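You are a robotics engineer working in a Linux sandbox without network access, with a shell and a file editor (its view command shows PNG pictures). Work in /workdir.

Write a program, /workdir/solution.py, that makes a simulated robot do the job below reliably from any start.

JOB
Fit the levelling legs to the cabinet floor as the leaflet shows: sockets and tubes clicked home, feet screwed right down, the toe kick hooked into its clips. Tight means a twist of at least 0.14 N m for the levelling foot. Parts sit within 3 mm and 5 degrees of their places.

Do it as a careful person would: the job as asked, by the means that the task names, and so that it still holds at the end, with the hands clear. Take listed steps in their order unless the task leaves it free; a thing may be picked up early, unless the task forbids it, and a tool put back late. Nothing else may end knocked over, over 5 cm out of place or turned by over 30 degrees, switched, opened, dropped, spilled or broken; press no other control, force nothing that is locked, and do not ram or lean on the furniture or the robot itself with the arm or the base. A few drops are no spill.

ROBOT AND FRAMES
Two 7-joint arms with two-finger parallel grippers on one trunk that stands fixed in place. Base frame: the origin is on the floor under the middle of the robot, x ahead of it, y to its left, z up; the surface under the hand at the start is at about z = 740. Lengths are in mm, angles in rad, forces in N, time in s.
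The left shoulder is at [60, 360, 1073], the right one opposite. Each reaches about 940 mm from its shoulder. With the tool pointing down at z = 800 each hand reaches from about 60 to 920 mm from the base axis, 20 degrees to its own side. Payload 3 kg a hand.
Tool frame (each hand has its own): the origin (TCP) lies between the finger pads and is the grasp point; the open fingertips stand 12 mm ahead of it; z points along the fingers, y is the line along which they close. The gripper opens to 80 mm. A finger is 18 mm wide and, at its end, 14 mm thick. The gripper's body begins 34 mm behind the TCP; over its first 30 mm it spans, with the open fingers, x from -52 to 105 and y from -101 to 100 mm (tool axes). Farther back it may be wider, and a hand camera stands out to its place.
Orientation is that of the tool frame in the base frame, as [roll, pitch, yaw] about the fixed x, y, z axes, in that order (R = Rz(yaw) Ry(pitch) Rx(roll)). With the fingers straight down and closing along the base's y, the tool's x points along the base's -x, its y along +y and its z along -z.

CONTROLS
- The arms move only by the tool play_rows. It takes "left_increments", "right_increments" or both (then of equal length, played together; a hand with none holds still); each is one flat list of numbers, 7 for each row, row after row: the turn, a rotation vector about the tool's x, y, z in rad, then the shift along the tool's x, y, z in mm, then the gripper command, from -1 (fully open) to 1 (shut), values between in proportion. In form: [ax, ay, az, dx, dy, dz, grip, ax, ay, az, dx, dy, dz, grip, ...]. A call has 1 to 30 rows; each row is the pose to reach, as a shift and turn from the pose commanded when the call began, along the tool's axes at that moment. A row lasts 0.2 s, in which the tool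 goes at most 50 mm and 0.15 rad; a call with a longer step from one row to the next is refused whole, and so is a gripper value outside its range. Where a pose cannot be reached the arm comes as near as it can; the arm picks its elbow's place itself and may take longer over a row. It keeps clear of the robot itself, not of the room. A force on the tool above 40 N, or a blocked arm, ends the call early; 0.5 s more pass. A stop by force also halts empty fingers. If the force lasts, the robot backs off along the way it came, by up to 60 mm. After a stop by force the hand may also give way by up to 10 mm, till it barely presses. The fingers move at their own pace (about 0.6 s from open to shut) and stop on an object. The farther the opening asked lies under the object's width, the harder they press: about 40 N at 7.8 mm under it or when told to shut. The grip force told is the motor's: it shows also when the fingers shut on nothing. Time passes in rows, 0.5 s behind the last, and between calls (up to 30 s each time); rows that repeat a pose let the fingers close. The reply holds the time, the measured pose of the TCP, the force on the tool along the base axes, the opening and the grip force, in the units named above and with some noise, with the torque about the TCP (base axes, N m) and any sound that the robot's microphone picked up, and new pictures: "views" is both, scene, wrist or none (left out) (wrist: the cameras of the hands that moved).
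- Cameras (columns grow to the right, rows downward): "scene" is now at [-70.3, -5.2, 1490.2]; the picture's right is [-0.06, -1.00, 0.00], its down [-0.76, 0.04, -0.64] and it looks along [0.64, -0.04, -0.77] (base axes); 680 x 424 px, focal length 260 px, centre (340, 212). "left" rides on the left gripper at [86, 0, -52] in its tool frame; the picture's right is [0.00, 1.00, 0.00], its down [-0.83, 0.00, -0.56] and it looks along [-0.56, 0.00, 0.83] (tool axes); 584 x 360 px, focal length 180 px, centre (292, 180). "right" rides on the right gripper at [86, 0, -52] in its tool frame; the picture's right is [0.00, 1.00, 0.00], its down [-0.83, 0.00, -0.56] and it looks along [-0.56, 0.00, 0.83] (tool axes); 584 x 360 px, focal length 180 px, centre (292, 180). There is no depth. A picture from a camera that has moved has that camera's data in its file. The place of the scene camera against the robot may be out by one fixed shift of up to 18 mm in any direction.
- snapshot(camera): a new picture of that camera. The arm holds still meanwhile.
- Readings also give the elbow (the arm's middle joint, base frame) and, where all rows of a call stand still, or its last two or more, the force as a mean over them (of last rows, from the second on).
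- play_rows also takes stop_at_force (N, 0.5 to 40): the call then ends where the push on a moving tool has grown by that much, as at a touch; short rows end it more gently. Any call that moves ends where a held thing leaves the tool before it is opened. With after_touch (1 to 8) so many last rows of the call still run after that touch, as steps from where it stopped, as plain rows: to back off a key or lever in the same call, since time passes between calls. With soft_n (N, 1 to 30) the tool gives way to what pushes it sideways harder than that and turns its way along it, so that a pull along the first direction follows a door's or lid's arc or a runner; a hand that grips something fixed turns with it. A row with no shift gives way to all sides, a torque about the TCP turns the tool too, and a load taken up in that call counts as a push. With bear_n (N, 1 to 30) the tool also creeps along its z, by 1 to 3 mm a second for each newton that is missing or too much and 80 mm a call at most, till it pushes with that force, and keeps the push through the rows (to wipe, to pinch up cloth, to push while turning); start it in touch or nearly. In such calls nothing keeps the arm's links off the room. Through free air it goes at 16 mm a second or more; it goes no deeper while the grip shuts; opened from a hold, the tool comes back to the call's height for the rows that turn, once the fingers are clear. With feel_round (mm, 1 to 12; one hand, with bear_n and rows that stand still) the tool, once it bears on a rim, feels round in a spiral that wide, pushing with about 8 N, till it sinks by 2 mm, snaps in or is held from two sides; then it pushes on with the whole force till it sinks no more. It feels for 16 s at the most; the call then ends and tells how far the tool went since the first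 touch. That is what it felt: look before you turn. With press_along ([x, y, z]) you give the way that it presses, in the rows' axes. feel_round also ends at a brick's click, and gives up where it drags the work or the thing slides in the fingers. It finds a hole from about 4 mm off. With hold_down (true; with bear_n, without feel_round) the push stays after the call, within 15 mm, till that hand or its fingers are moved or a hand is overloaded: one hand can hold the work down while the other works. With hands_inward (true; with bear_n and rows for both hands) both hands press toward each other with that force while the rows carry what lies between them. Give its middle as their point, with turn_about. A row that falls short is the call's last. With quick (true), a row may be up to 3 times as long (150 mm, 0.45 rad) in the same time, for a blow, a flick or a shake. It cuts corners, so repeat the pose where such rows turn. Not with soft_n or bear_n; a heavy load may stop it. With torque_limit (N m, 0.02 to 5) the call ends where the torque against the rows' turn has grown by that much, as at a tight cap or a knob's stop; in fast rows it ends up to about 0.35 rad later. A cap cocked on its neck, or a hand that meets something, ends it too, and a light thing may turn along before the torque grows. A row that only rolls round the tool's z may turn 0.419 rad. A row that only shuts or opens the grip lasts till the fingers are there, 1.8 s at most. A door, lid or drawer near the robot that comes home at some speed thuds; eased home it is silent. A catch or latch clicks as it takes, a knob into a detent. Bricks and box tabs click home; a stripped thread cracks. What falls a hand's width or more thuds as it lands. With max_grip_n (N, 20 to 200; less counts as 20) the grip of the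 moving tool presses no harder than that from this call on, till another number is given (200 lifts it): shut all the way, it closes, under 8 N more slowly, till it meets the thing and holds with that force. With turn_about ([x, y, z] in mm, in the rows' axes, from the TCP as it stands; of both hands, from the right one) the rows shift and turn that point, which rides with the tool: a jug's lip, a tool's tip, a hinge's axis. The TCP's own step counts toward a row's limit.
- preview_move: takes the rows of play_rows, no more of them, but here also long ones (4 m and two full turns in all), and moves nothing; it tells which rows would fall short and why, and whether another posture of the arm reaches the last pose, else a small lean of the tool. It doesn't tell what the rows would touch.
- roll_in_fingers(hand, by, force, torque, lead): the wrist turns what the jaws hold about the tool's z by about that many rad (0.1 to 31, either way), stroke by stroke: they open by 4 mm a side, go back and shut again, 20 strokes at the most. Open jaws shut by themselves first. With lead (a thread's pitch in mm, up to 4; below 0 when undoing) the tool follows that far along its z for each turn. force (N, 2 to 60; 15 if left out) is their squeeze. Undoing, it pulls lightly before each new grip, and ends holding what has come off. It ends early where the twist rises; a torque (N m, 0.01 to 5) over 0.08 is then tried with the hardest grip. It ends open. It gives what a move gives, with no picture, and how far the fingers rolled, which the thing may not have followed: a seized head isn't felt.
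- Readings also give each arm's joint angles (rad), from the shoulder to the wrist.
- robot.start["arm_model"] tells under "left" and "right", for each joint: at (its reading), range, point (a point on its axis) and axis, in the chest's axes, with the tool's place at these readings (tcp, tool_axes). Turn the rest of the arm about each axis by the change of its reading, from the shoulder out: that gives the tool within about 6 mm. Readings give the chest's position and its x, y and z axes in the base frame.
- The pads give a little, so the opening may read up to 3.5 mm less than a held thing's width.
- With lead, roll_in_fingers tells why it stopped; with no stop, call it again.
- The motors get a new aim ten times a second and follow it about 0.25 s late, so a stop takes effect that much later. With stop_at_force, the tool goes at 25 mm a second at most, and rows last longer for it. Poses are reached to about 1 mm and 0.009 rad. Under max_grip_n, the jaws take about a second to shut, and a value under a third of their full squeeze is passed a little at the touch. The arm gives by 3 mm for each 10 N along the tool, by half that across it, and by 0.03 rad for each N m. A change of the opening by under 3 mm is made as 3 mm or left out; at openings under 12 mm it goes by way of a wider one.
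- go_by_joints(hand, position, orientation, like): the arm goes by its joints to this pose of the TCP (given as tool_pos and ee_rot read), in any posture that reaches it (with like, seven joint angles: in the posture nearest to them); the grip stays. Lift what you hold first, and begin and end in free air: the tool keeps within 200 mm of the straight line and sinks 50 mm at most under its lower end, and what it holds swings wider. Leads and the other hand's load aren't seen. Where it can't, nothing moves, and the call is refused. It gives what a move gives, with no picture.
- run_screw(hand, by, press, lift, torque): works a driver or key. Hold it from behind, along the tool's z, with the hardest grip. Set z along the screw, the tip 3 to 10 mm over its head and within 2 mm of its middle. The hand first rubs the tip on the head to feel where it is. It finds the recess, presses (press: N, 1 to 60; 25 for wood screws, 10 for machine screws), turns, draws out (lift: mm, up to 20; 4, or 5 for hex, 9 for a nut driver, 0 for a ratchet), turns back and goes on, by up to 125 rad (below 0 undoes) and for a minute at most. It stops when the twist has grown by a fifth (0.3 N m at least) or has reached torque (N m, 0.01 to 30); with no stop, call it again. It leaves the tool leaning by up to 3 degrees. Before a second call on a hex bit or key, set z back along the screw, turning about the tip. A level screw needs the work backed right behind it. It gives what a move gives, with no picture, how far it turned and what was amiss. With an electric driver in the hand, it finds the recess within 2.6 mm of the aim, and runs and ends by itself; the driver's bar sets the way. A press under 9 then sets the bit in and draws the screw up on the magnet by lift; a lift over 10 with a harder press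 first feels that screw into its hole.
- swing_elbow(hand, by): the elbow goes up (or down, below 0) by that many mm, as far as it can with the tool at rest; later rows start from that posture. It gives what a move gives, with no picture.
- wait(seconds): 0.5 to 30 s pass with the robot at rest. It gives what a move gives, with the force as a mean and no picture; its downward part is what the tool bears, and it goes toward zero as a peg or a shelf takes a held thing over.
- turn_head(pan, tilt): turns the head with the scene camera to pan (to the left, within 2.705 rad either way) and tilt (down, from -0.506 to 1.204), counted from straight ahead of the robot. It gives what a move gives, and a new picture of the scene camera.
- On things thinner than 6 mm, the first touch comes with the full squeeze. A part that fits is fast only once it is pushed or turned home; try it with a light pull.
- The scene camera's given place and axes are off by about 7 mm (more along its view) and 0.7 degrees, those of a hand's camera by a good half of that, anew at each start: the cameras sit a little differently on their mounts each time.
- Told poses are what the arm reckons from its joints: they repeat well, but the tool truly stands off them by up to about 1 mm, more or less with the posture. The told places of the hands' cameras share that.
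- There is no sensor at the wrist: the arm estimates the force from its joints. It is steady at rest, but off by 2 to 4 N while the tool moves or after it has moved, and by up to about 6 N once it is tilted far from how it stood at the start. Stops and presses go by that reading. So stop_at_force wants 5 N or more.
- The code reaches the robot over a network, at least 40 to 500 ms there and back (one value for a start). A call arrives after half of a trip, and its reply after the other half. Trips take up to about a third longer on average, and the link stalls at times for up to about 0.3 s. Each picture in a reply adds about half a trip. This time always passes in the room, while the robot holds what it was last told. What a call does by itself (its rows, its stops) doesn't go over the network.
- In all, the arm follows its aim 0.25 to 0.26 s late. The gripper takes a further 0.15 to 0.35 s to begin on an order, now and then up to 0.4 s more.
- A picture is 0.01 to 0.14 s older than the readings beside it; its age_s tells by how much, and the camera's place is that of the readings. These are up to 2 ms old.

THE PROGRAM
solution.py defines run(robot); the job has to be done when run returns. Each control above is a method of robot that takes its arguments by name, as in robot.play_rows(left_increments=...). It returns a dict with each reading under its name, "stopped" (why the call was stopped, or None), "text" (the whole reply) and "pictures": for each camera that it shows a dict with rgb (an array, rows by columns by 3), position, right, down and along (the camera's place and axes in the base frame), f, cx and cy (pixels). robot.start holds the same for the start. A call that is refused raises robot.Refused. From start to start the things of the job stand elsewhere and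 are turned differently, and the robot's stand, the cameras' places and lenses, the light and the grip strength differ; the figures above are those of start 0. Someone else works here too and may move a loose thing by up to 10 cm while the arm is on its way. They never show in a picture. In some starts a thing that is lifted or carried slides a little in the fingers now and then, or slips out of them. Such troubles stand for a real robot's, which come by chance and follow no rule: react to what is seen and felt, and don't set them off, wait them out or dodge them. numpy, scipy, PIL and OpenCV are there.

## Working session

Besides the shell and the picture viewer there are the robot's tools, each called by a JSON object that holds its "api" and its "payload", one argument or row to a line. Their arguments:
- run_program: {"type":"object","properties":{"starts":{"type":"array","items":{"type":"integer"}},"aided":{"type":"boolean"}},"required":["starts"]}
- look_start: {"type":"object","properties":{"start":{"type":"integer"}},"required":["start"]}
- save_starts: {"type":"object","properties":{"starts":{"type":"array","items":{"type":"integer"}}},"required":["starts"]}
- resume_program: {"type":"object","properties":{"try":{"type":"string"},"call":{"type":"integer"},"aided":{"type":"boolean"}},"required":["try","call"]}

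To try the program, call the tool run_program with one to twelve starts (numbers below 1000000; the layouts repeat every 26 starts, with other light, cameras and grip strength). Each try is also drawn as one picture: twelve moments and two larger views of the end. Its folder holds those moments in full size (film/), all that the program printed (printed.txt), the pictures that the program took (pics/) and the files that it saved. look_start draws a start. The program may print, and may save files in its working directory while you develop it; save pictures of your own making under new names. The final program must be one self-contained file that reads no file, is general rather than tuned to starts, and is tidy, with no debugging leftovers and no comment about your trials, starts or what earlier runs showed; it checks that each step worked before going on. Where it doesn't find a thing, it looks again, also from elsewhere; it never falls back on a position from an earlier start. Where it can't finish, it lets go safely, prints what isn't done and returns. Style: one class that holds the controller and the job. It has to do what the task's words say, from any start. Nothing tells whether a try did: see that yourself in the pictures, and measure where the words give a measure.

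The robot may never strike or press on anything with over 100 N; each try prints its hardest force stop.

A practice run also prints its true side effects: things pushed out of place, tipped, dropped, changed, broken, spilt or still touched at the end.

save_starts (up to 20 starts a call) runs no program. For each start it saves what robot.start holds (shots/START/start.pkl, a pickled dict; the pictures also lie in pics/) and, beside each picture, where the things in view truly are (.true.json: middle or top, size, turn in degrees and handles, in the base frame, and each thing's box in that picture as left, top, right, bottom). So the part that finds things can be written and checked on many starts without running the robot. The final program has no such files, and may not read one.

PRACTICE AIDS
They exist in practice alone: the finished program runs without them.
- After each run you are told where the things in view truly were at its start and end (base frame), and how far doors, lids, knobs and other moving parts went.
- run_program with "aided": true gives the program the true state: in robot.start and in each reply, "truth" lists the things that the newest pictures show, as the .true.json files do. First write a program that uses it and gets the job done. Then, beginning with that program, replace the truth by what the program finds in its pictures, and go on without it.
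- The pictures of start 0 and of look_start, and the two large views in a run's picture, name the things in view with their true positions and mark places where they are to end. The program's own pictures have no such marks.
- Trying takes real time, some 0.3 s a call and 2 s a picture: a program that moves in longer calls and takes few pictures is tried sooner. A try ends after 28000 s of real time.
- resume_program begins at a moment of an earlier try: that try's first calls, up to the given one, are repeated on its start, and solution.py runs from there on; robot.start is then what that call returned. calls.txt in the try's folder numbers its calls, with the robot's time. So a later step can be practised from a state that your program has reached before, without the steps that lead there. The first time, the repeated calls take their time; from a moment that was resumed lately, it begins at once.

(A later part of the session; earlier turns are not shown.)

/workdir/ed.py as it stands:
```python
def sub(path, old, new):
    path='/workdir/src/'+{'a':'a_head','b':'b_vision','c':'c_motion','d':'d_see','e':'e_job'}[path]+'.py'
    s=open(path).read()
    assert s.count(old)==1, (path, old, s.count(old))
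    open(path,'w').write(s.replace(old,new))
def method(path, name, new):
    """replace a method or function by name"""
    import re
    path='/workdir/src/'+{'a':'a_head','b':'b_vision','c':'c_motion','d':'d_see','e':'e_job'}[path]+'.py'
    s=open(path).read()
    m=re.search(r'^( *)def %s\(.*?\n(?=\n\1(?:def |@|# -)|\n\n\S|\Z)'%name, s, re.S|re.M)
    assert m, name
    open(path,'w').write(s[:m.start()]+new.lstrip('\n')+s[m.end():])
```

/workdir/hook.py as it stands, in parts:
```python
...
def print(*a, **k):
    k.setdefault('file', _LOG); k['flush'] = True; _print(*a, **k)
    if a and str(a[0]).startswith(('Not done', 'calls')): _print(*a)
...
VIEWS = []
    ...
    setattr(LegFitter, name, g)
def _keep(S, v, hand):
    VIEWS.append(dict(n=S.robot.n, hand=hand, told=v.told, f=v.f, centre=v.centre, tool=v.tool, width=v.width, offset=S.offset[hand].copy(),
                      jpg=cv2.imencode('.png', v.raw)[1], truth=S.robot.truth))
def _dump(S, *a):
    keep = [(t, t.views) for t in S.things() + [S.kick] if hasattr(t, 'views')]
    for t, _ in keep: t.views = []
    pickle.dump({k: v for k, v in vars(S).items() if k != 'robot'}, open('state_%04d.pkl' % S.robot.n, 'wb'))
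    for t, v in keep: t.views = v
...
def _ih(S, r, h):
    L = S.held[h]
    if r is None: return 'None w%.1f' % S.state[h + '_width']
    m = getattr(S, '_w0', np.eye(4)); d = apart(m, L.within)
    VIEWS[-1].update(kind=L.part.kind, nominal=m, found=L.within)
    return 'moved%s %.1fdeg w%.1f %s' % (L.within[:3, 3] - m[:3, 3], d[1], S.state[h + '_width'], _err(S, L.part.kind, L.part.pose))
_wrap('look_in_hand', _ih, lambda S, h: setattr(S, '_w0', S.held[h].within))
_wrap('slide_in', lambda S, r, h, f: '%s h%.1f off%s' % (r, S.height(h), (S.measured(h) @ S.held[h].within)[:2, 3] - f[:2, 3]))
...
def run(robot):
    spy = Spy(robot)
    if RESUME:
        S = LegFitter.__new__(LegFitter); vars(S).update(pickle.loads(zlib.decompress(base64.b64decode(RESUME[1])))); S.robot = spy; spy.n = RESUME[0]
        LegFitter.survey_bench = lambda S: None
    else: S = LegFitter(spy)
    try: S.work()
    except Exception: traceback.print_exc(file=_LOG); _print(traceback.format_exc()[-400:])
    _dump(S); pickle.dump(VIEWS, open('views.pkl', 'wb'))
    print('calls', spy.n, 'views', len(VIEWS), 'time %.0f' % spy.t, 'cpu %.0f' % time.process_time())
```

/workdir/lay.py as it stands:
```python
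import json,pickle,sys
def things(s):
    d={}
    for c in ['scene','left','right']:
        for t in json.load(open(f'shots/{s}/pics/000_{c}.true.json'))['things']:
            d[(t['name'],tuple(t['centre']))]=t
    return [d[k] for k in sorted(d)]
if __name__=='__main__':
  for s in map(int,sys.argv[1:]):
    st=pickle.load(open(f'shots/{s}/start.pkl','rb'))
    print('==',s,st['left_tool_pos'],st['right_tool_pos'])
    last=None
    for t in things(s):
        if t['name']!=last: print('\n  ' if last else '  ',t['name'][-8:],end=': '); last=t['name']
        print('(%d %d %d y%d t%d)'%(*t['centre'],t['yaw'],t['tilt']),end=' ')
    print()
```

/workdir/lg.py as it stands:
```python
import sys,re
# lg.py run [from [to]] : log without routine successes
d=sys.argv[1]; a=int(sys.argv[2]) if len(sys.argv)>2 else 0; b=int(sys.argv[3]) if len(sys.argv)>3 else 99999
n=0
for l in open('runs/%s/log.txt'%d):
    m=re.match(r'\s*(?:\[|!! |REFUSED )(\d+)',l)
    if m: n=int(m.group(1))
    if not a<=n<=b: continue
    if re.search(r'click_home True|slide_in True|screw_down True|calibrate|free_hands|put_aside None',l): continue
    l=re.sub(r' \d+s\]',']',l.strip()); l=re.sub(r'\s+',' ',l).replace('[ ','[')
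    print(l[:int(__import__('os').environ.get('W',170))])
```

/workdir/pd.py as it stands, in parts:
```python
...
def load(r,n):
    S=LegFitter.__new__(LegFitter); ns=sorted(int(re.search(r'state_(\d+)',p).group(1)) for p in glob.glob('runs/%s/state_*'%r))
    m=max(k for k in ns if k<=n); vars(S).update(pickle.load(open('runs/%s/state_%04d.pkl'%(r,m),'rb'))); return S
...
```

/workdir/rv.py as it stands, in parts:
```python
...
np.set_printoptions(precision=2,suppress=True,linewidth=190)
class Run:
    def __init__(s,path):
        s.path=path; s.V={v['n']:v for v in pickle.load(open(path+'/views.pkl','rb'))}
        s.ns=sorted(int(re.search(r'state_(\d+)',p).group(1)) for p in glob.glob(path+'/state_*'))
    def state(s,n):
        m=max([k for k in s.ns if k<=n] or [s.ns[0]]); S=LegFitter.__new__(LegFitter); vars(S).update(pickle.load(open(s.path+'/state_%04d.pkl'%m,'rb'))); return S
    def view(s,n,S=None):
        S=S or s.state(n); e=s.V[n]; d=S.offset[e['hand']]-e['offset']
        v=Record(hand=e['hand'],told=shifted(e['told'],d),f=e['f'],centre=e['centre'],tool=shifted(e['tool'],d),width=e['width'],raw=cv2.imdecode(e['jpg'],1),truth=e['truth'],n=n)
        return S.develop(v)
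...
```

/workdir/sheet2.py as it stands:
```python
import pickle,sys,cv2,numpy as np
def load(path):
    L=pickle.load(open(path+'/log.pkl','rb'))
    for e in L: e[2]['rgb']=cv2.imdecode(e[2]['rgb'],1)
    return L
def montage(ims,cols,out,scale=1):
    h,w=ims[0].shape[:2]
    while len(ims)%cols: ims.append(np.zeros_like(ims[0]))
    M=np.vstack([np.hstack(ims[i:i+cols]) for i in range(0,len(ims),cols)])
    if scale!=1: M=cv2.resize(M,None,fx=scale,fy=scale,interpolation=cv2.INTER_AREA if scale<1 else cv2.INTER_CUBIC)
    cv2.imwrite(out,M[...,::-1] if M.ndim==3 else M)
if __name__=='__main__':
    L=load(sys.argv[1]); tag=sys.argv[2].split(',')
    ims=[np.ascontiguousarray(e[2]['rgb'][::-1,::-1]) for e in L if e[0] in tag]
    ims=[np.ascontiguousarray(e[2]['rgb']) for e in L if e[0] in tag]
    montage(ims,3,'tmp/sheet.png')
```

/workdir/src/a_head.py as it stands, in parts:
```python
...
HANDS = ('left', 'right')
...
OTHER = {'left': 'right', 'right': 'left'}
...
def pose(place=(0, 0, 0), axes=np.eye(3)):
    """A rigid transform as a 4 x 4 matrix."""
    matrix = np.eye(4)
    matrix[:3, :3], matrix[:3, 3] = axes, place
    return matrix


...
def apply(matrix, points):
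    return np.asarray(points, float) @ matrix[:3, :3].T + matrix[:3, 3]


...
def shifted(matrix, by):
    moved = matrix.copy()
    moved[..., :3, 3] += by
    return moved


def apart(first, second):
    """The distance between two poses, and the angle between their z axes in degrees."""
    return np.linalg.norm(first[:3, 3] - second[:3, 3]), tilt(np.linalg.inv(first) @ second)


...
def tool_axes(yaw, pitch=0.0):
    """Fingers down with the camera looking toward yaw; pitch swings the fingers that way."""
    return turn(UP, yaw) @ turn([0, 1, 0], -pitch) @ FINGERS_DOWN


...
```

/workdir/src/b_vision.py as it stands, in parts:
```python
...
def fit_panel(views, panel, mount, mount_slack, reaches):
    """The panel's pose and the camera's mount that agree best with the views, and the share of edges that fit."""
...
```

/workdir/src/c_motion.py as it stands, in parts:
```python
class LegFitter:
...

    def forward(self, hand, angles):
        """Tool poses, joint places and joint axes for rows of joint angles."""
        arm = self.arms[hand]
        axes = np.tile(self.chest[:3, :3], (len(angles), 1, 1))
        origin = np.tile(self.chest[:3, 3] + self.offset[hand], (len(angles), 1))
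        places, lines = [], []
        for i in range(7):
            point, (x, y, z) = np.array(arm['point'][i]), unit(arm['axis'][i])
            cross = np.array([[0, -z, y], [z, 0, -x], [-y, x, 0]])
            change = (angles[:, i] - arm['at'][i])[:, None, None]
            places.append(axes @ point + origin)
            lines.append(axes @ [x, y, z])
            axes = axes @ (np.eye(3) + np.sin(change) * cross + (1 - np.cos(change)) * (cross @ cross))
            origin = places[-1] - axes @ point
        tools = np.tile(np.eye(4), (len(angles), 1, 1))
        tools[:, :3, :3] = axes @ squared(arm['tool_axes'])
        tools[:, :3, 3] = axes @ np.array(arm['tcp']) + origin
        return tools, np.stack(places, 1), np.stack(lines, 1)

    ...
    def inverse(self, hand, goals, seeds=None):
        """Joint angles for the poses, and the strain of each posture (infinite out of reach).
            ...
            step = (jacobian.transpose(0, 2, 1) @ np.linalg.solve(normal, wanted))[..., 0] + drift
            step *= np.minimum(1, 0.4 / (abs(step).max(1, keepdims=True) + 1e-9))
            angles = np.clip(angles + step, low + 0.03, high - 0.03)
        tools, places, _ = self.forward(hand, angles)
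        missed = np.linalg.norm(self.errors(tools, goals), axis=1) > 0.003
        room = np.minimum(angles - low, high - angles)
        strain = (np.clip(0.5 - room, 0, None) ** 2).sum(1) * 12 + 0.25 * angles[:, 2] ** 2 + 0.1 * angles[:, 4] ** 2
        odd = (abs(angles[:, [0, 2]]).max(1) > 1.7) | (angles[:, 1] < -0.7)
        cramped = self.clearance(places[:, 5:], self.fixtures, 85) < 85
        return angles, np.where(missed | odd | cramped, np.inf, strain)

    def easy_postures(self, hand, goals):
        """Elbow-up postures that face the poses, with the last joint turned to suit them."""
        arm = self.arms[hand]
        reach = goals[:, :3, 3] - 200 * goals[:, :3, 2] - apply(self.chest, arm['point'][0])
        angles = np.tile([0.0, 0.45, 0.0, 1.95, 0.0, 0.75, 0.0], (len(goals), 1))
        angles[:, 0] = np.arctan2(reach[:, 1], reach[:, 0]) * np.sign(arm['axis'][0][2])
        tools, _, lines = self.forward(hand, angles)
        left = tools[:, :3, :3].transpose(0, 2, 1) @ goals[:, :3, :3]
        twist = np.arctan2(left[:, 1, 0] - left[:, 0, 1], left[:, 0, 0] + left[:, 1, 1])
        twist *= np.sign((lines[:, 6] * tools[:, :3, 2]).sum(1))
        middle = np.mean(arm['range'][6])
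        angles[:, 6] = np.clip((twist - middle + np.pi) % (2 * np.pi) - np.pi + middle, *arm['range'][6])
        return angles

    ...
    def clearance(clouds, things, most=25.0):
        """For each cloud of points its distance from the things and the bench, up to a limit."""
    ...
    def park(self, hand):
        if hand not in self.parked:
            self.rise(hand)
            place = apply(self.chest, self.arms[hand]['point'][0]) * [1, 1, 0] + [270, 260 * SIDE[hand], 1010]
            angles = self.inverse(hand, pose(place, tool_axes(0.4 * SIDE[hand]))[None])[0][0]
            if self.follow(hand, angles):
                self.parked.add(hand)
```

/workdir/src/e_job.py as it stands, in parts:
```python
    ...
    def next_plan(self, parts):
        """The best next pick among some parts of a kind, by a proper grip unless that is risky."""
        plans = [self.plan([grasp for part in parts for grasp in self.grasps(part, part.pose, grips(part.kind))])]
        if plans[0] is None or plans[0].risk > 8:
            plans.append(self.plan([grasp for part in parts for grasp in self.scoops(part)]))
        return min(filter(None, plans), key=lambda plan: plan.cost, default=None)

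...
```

```bash
cd /workdir && W=260 python3 lg.py 017_start8 170 200; python3 - <<'E'
s=open('hook.py').read()
s=s.replace("""def _keep(S, v, hand):
""","""_VF = open('views.pkl', 'wb')
def _flush():
    while VIEWS: pickle.dump(VIEWS.pop(0), _VF); _VF.flush()
def _keep(S, v, hand):
    _flush()
""")
s=s.replace("_dump(S); pickle.dump(VIEWS, open('views.pkl', 'wb'))","_dump(S); _flush()")
s=s.replace("'views', len(VIEWS), 'time","'rss', __import__('resource').getrusage(0).ru_maxrss // 1024, 'time")
s=s.replace("""    if r is None: return 'None w%.1f' % S.state[h + '_width']
    m = getattr(S, '_w0', np.eye(4)); d = apart(m, L.within)
    VIEWS[-1].update(kind=L.part.kind, nominal=m, found=L.within)
""","""    m = getattr(S, '_w0', np.eye(4)); d = apart(m, L.within)
    VIEWS[-1].update(kind=L.part.kind, nominal=m, found=L.within)
    if r is None: return 'None w%.1f' % S.state[h + '_width']
""")
open('hook.py','w').write(s)
s=open('rv.py').read()
s=s.replace("class Run:","""def views_in(path):
    f=open(path+'/views.pkl','rb'); out=[]
    try:
        while True:
            e=pickle.load(f); out+=e if isinstance(e,list) else [e]
    except (EOFError,pickle.UnpicklingError): return out
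class Run:""").replace("pickle.load(open(path+'/views.pkl','rb'))}","views_in(path)}")
open('rv.py','w').write(s)
E
cat mkset.py; grep -n "views.pkl" *.py
```

```text
[171] confirm True tube t90 v0.6 err[0.6 0.8 -2.1] dt0
[173] confirm True tube t90 v1.0 err[0.7 0.7 -2. ] dt0
[175] confirm False tube t90 v0.0 err[0.7 1.2 -1.5] dt0
[177] confirm False tube t90 v0.0 err[0.7 1.2 -1.5] dt0
[179] confirm False tube t90 v0.0 err[0.7 1.2 -1.5] dt0
[181] confirm False tube t90 v0.0 err[0.7 1.2 -1.5] dt0
[181] plan right tube at[434. 290. 754.] t90 lean40 gap9 cost26 -> rest t0 lean50 at[544. -58.]
REFUSED 183 go_by_joints it found no way there; nothing moved
[187] travel False
[187] pick False
[191] confirm False tube t90 v1.0 err[0.7 0.7 -2. ] dt0
[193] confirm True tube t89 v1.0 err[6.4 2.6 -2. ] dt-0
[195] confirm False tube t89 v1.0 err[6.4 2.6 -2. ] dt-0
[197] confirm True tube t89 v1.7 err[2.4 1.2 -2.4] dt-0
[199] confirm False tube t90 v0.0 err[0.7 1.2 -1.5] dt0
# builds tmp/set/<run>.pkl : cases of confirm, in-hand and survey, with their pictures
exec(open('rv.py').read())
os.makedirs('tmp/set',exist_ok=True)
def tc(kind,p): return apply(p,[10.3,0,0]) if kind=='clip' else apply(p,[0,5,0]) if kind=='kick' else p[:3,3]
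def truth(e,kind,c):
    T=[t for t in e['truth'] or [] if t['name'].endswith(kind if kind!='kick' else 'board')]
    return min(T,key=lambda t:np.linalg.norm(c-t['centre'])) if T else None
for run in sys.argv[1:]:
    R=Run('runs/'+run); log='runs/%s/log.txt'%run; log=log if os.path.exists(log) else log.replace('log','printed')
    cases=[]; seen={}; ns=sorted(R.V); last=None; surveys=0
    for l in open(log):
        m=re.match(r'\s*\[(\d+) \d+s\] (\w+) (.*)',l)
        if not m: continue
        n,name,rest=int(m.group(1)),m.group(2),m.group(3)
        if name=='plan' and rest!='NONE': last=rest.replace(' ROUGH','').split()[1]
        if name=='confirm' and n in R.V:
            kind=rest.split()[1]; S=R.state(n); e=R.V[n]; v=R.view(n)
            P=[p for p in S.things() if p.kind==kind and all(p is not q for q in S.fitted)]
            if not P: continue
            pair=n-2 in R.V and abs(R.V[n-2]['tool'][:3,:3]-e['tool'][:3,:3]).max()<0.03 and np.linalg.norm(R.V[n-2]['tool'][:3,3]-e['tool'][:3,3])>10
            aim=apply(e['tool'],[0,0,50])
            p=min(P,key=lambda p:np.linalg.norm(p.pose[:3,3]-aim) if pair else np.linalg.norm(project(v,p.pose[:3,3])-[292,180]))
            t=truth(e,kind,tc(kind,p.pose))
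            key=(kind,pair,*np.round(e['tool'][:3,3]/15),*np.round(p.pose[:3,3]/15))
            if t is None or key in seen: continue
            seen[key]=1; cases.append(dict(type='confirm',n=n,views=[n-2,n] if pair else [n],kind=kind,pose=p.pose,truth=t,state=S,old=rest))
        if name=='look_in_hand' and n in R.V:
            e=R.V[n]; kind=e.get('kind',last); t=truth(e,kind,e['tool'][:3,3]); S=R.state(n)
            if t is None: continue
            nom=e.get('nominal')
            if nom is None:
                if t['tilt']>3 or kind in('clip','kick'): continue
                nom=pose([0,0,(np.linalg.inv(e['tool'])@[*t['centre'],1])[2]+1.5],FINGERS_DOWN)
                if tilt(e['tool'])<175: continue
            key=(kind,'h',*np.round(e['tool'][:3,3]/8))
            if key in seen: continue
            seen[key]=1; cases.append(dict(type='hand',n=n,views=[n],kind=kind,nominal=nom,truth=t,state=S,old=rest))
        if name=='find_parts' and surveys<4:
            vs=[k for k in ns if k<=n and (k>n-31 or not surveys)]; surveys+=1
            T={(t['name'],*t['centre']):t for k in vs for t in R.V[k]['truth'] or []}
            cases.append(dict(type='survey',n=n,views=vs,truth=list(T.values()),state=R.state(n),old=rest))
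    use={k for c in cases for k in c['views']}
    pickle.dump((cases,{k:R.V[k] for k in use}),open('tmp/set/%s.pkl'%run,'wb')); print(run,[sum(c['type']==t for c in cases) for t in('confirm','hand','survey')],len(use))
    del R
hook.py:56:_VF = open('views.pkl', 'wb')
rv.py:6:    f=open(path+'/views.pkl','rb'); out=[]
solution.py:1651:    _dump(S); pickle.dump(VIEWS, open('views.pkl', 'wb'))
```

```bash
cd /workdir && awk '$1>=180 && $1<=190' runs/017_start8/trace.txt | cut -c1-330; grep -h -c REFUSED runs/017*/log.txt | tr '\n' ' '; grep -h "travel False" runs/017*/log.txt | wc -l; grep -n "^18[2-7]" runs/017_start8/calls.txt | cut -c1-200
```

```text
180 389s go_by_joints l   -> [516.6, 280.2, 893.1] F[0.6, -0.4, -1.5] w58.5 
182 396s go_by_joints l   -> [329.9, 620.0, 1009.9] F[-0.1, -0.4, -1.3] w58.5 
183 399s go_by_joints r   -> [361.3, -155.5, 978.1] F[1.5, -1.0, -0.9] w58.5 
184 403s play_rows r  15x[-118.    -8.1  -38.1   -0.4] -> [419.3, -45.6, 987.7] F[0.7, -0.4, -1.1] w58.5 
185 407s play_rows r  15x[-118.8  -26.7  -13.8   -0.4] -> [451.7, 71.1, 970.7] F[1.3, -1.2, -0.1] w58.5 
186 411s play_rows r  15x[-120.5  -33.7   -5.9   -0.4] -> [449.1, 191.1, 936.1] F[0.6, -0.7, 0.0] w58.5 
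187 414s play_rows r  15x[-130.4  -33.6  -24.1   -0.4] -> [407.2, 287.1, 903.6] F[0.4, -0.5, -1.0] w58.5 ['right hand out of reach, approached as far as the arm can: row 13 (row 13: the arm would meet the other arm; short by 8.0 mm and 0.035 rad)']
188 418s go_by_joints r   -> [368.4, -166.8, 981.9] F[1.0, -0.2, -0.6] w58.5 
189 421s go_by_joints r   -> [330.1, -619.9, 1010.3] F[1.1, 0.4, -0.4] w58.5 
190 425s go_by_joints l   -> [624.8, 218.4, 892.9] F[0.9, 0.4, -1.1] w58.5 
0 0 0 0 0 0 0 0 0 0 2 0 1
182:182 395.9 s go_by_joints
183:183 399.2 s go_by_joints
184:184 403.2 s play_rows
185:185 407.2 s play_rows
186:186 411.0 s play_rows
187:187 414.4 s play_rows
```

```bash
cd /workdir && cat > t1.py <<'E'
from pd import *
S=load('017_start8',181)
exec(open('src_v3/a_head.py').read().split('class Lost')[0])
P=[p for p in S.loose if p.kind=='tube']
p=S.next_plan(P); print(p.hand,p.part.pose[:3,3])
t,pl,_=S.forward(p.hand,p.angles[None]); print(t[0,:3,3],pl[0].round())
place = apply(S.chest, S.arms['left']['point'][0]) * [1, 1, 0] + [270, 260, 1010]
a=S.inverse('left',pose(place,tool_axes(.4))[None])[0]; print(S.forward('left',a)[1][0].round())
E
python3 t1.py
```

```text
right [433.67 290.19 753.52]
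[381.19 313.5  894.98] [[  60. -360. 1073.]
 [  60. -360. 1073.]
 [  86. -109. 1264.]
 [ 115.  -64. 1200.]
 [ 248.  283. 1073.]
 [ 248.  283. 1073.]
 [ 322.  340.  972.]]
[[  60.  360. 1073.]
 [  60.  360. 1073.]
 [ -39.  264. 1358.]
 [  14.  315. 1394.]
 [ 267.  559. 1217.]
 [ 267.  559. 1217.]
 [ 330.  620. 1110.]]
```

```bash
cd /workdir && python3 - <<'E'
from ed import *
sub('c','''        cramped = self.clearance(places[:, 5:], self.fixtures, 85) < 85
''','''        cramped = self.clearance(places[:, 5:], self.fixtures, 85) < 85
        cramped |= np.linalg.norm(places[:, 4] - self.shoulder(OTHER[hand]), axis=1) < 300
''')
sub('c',"apply(self.chest, arm['point'][0])\n","self.shoulder(hand)\n")
sub('c',"apply(self.chest, self.arms[hand]['point'][0]) * [1, 1, 0]","self.shoulder(hand) * [1, 1, 0]")
sub('c','''    def forward(self''','''    def shoulder(self, hand):
        return apply(self.chest, self.arms[hand]['point'][0])

    def forward(self''')
E
cat > t1.py <<'E'
# calibration re-check with the recorded views
from rv import *
import json
from lay import things
for s in (2,3,4,5,8,9,13,14):
    R=Run('runs/017_start%d'%s); S=R.state(60); out=[]
    for h in HANDS:
        V=[R.view(n,S) for n in sorted(R.V) if n<=R.ns[0] and R.V[n]['hand']==h]
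        P,m,sh=fit_panel(V[1:6],shifted(S.panel.pose,[4,-4,0]),np.zeros(6),1,(10,6,3,2)); P,m,sh2=fit_panel(V,P,m,1,(2,2))
        out.append('%s sh %.2f %.2f dP%s dm%s'%(h[0],sh,sh2,(P[:3,3]-S.panel.pose[:3,3]).round(1),((m-S.mount[h])*[1,1,1,1e3,1e3,1e3]).round(1)))
    c=np.array([t for t in things(s) if 'panel' in t['name']][0]['centre'])+[0,0,9]
    print(s,S.panel.pose[:3,3]-c,*out,sep='  ')
E
python3 t1.py
```

```text
2  [-1.93 -0.16 -0.79]  l sh 0.97 0.95 dP[-0.  0.  0.] dm[ 0. -0. -0. -0. -0. -0.]  r sh 0.96 0.90 dP[-0.  0. -0.] dm[-0.   0.   0.   0.1  0.1 -0.1]
3  [-0.66  0.99 -0.19]  l sh 0.99 0.98 dP[-0. -0. -0.] dm[-0. -0.  0. -0.  0.  0.]  r sh 0.98 0.96 dP[-0.  0.  0.] dm[-0.   0.  -0.   0.1  0.1 -0. ]
4  [ 1.06 -1.68 -0.93]  l sh 0.95 0.95 dP[ 0. -0. -0.] dm[ 0. -0.  0. -0. -0. -0.]  r sh 0.98 0.97 dP[-0. -0. -0.] dm[-0.   0.   0.   0.1  0.1 -0. ]
5  [-1.8   0.31 -1.14]  l sh 0.96 0.96 dP[ 0.  0. -0.] dm[ 0.  0.  0.  0. -0. -0.]  r sh 0.99 0.98 dP[-0. -0. -0.] dm[-0. -0.  0. -0.  0.  0.]
8  [ 0.13  0.32 -0.92]  l sh 0.96 0.96 dP[-0.  0. -0.] dm[-0.   0.   0.   0.1  0.   0. ]  r sh 0.98 0.97 dP[-0.  0.  0.] dm[ 0.  0. -0.  0. -0. -0.]
9  [-1.26  0.7  -1.99]  l sh 0.98 0.98 dP[ 0. -0.  0.] dm[ 0.   0.  -0.   0.1 -0.  -0. ]  r sh 0.97 0.96 dP[-0. -0.  0.] dm[ 0. -0. -0. -0. -0.  0.]
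13  [ 0.13 -0.38 -1.18]  l sh 0.98 0.97 dP[-0. -0. -0.] dm[-0. -0.  0. -0.  0.  0.]  r sh 0.96 0.93 dP[0. 0. 0.] dm[-0.  0. -0.  0.  0.  0.]
14  [ 0.51 -1.7  -1.37]  l sh 0.96 0.96 dP[-0. -0. -0.] dm[-0.  0.  0.  0. -0.  0.]  r sh 0.93 0.92 dP[-0.  0. -0.] dm[0.  0.  0.  0.1 0.  0. ]
```

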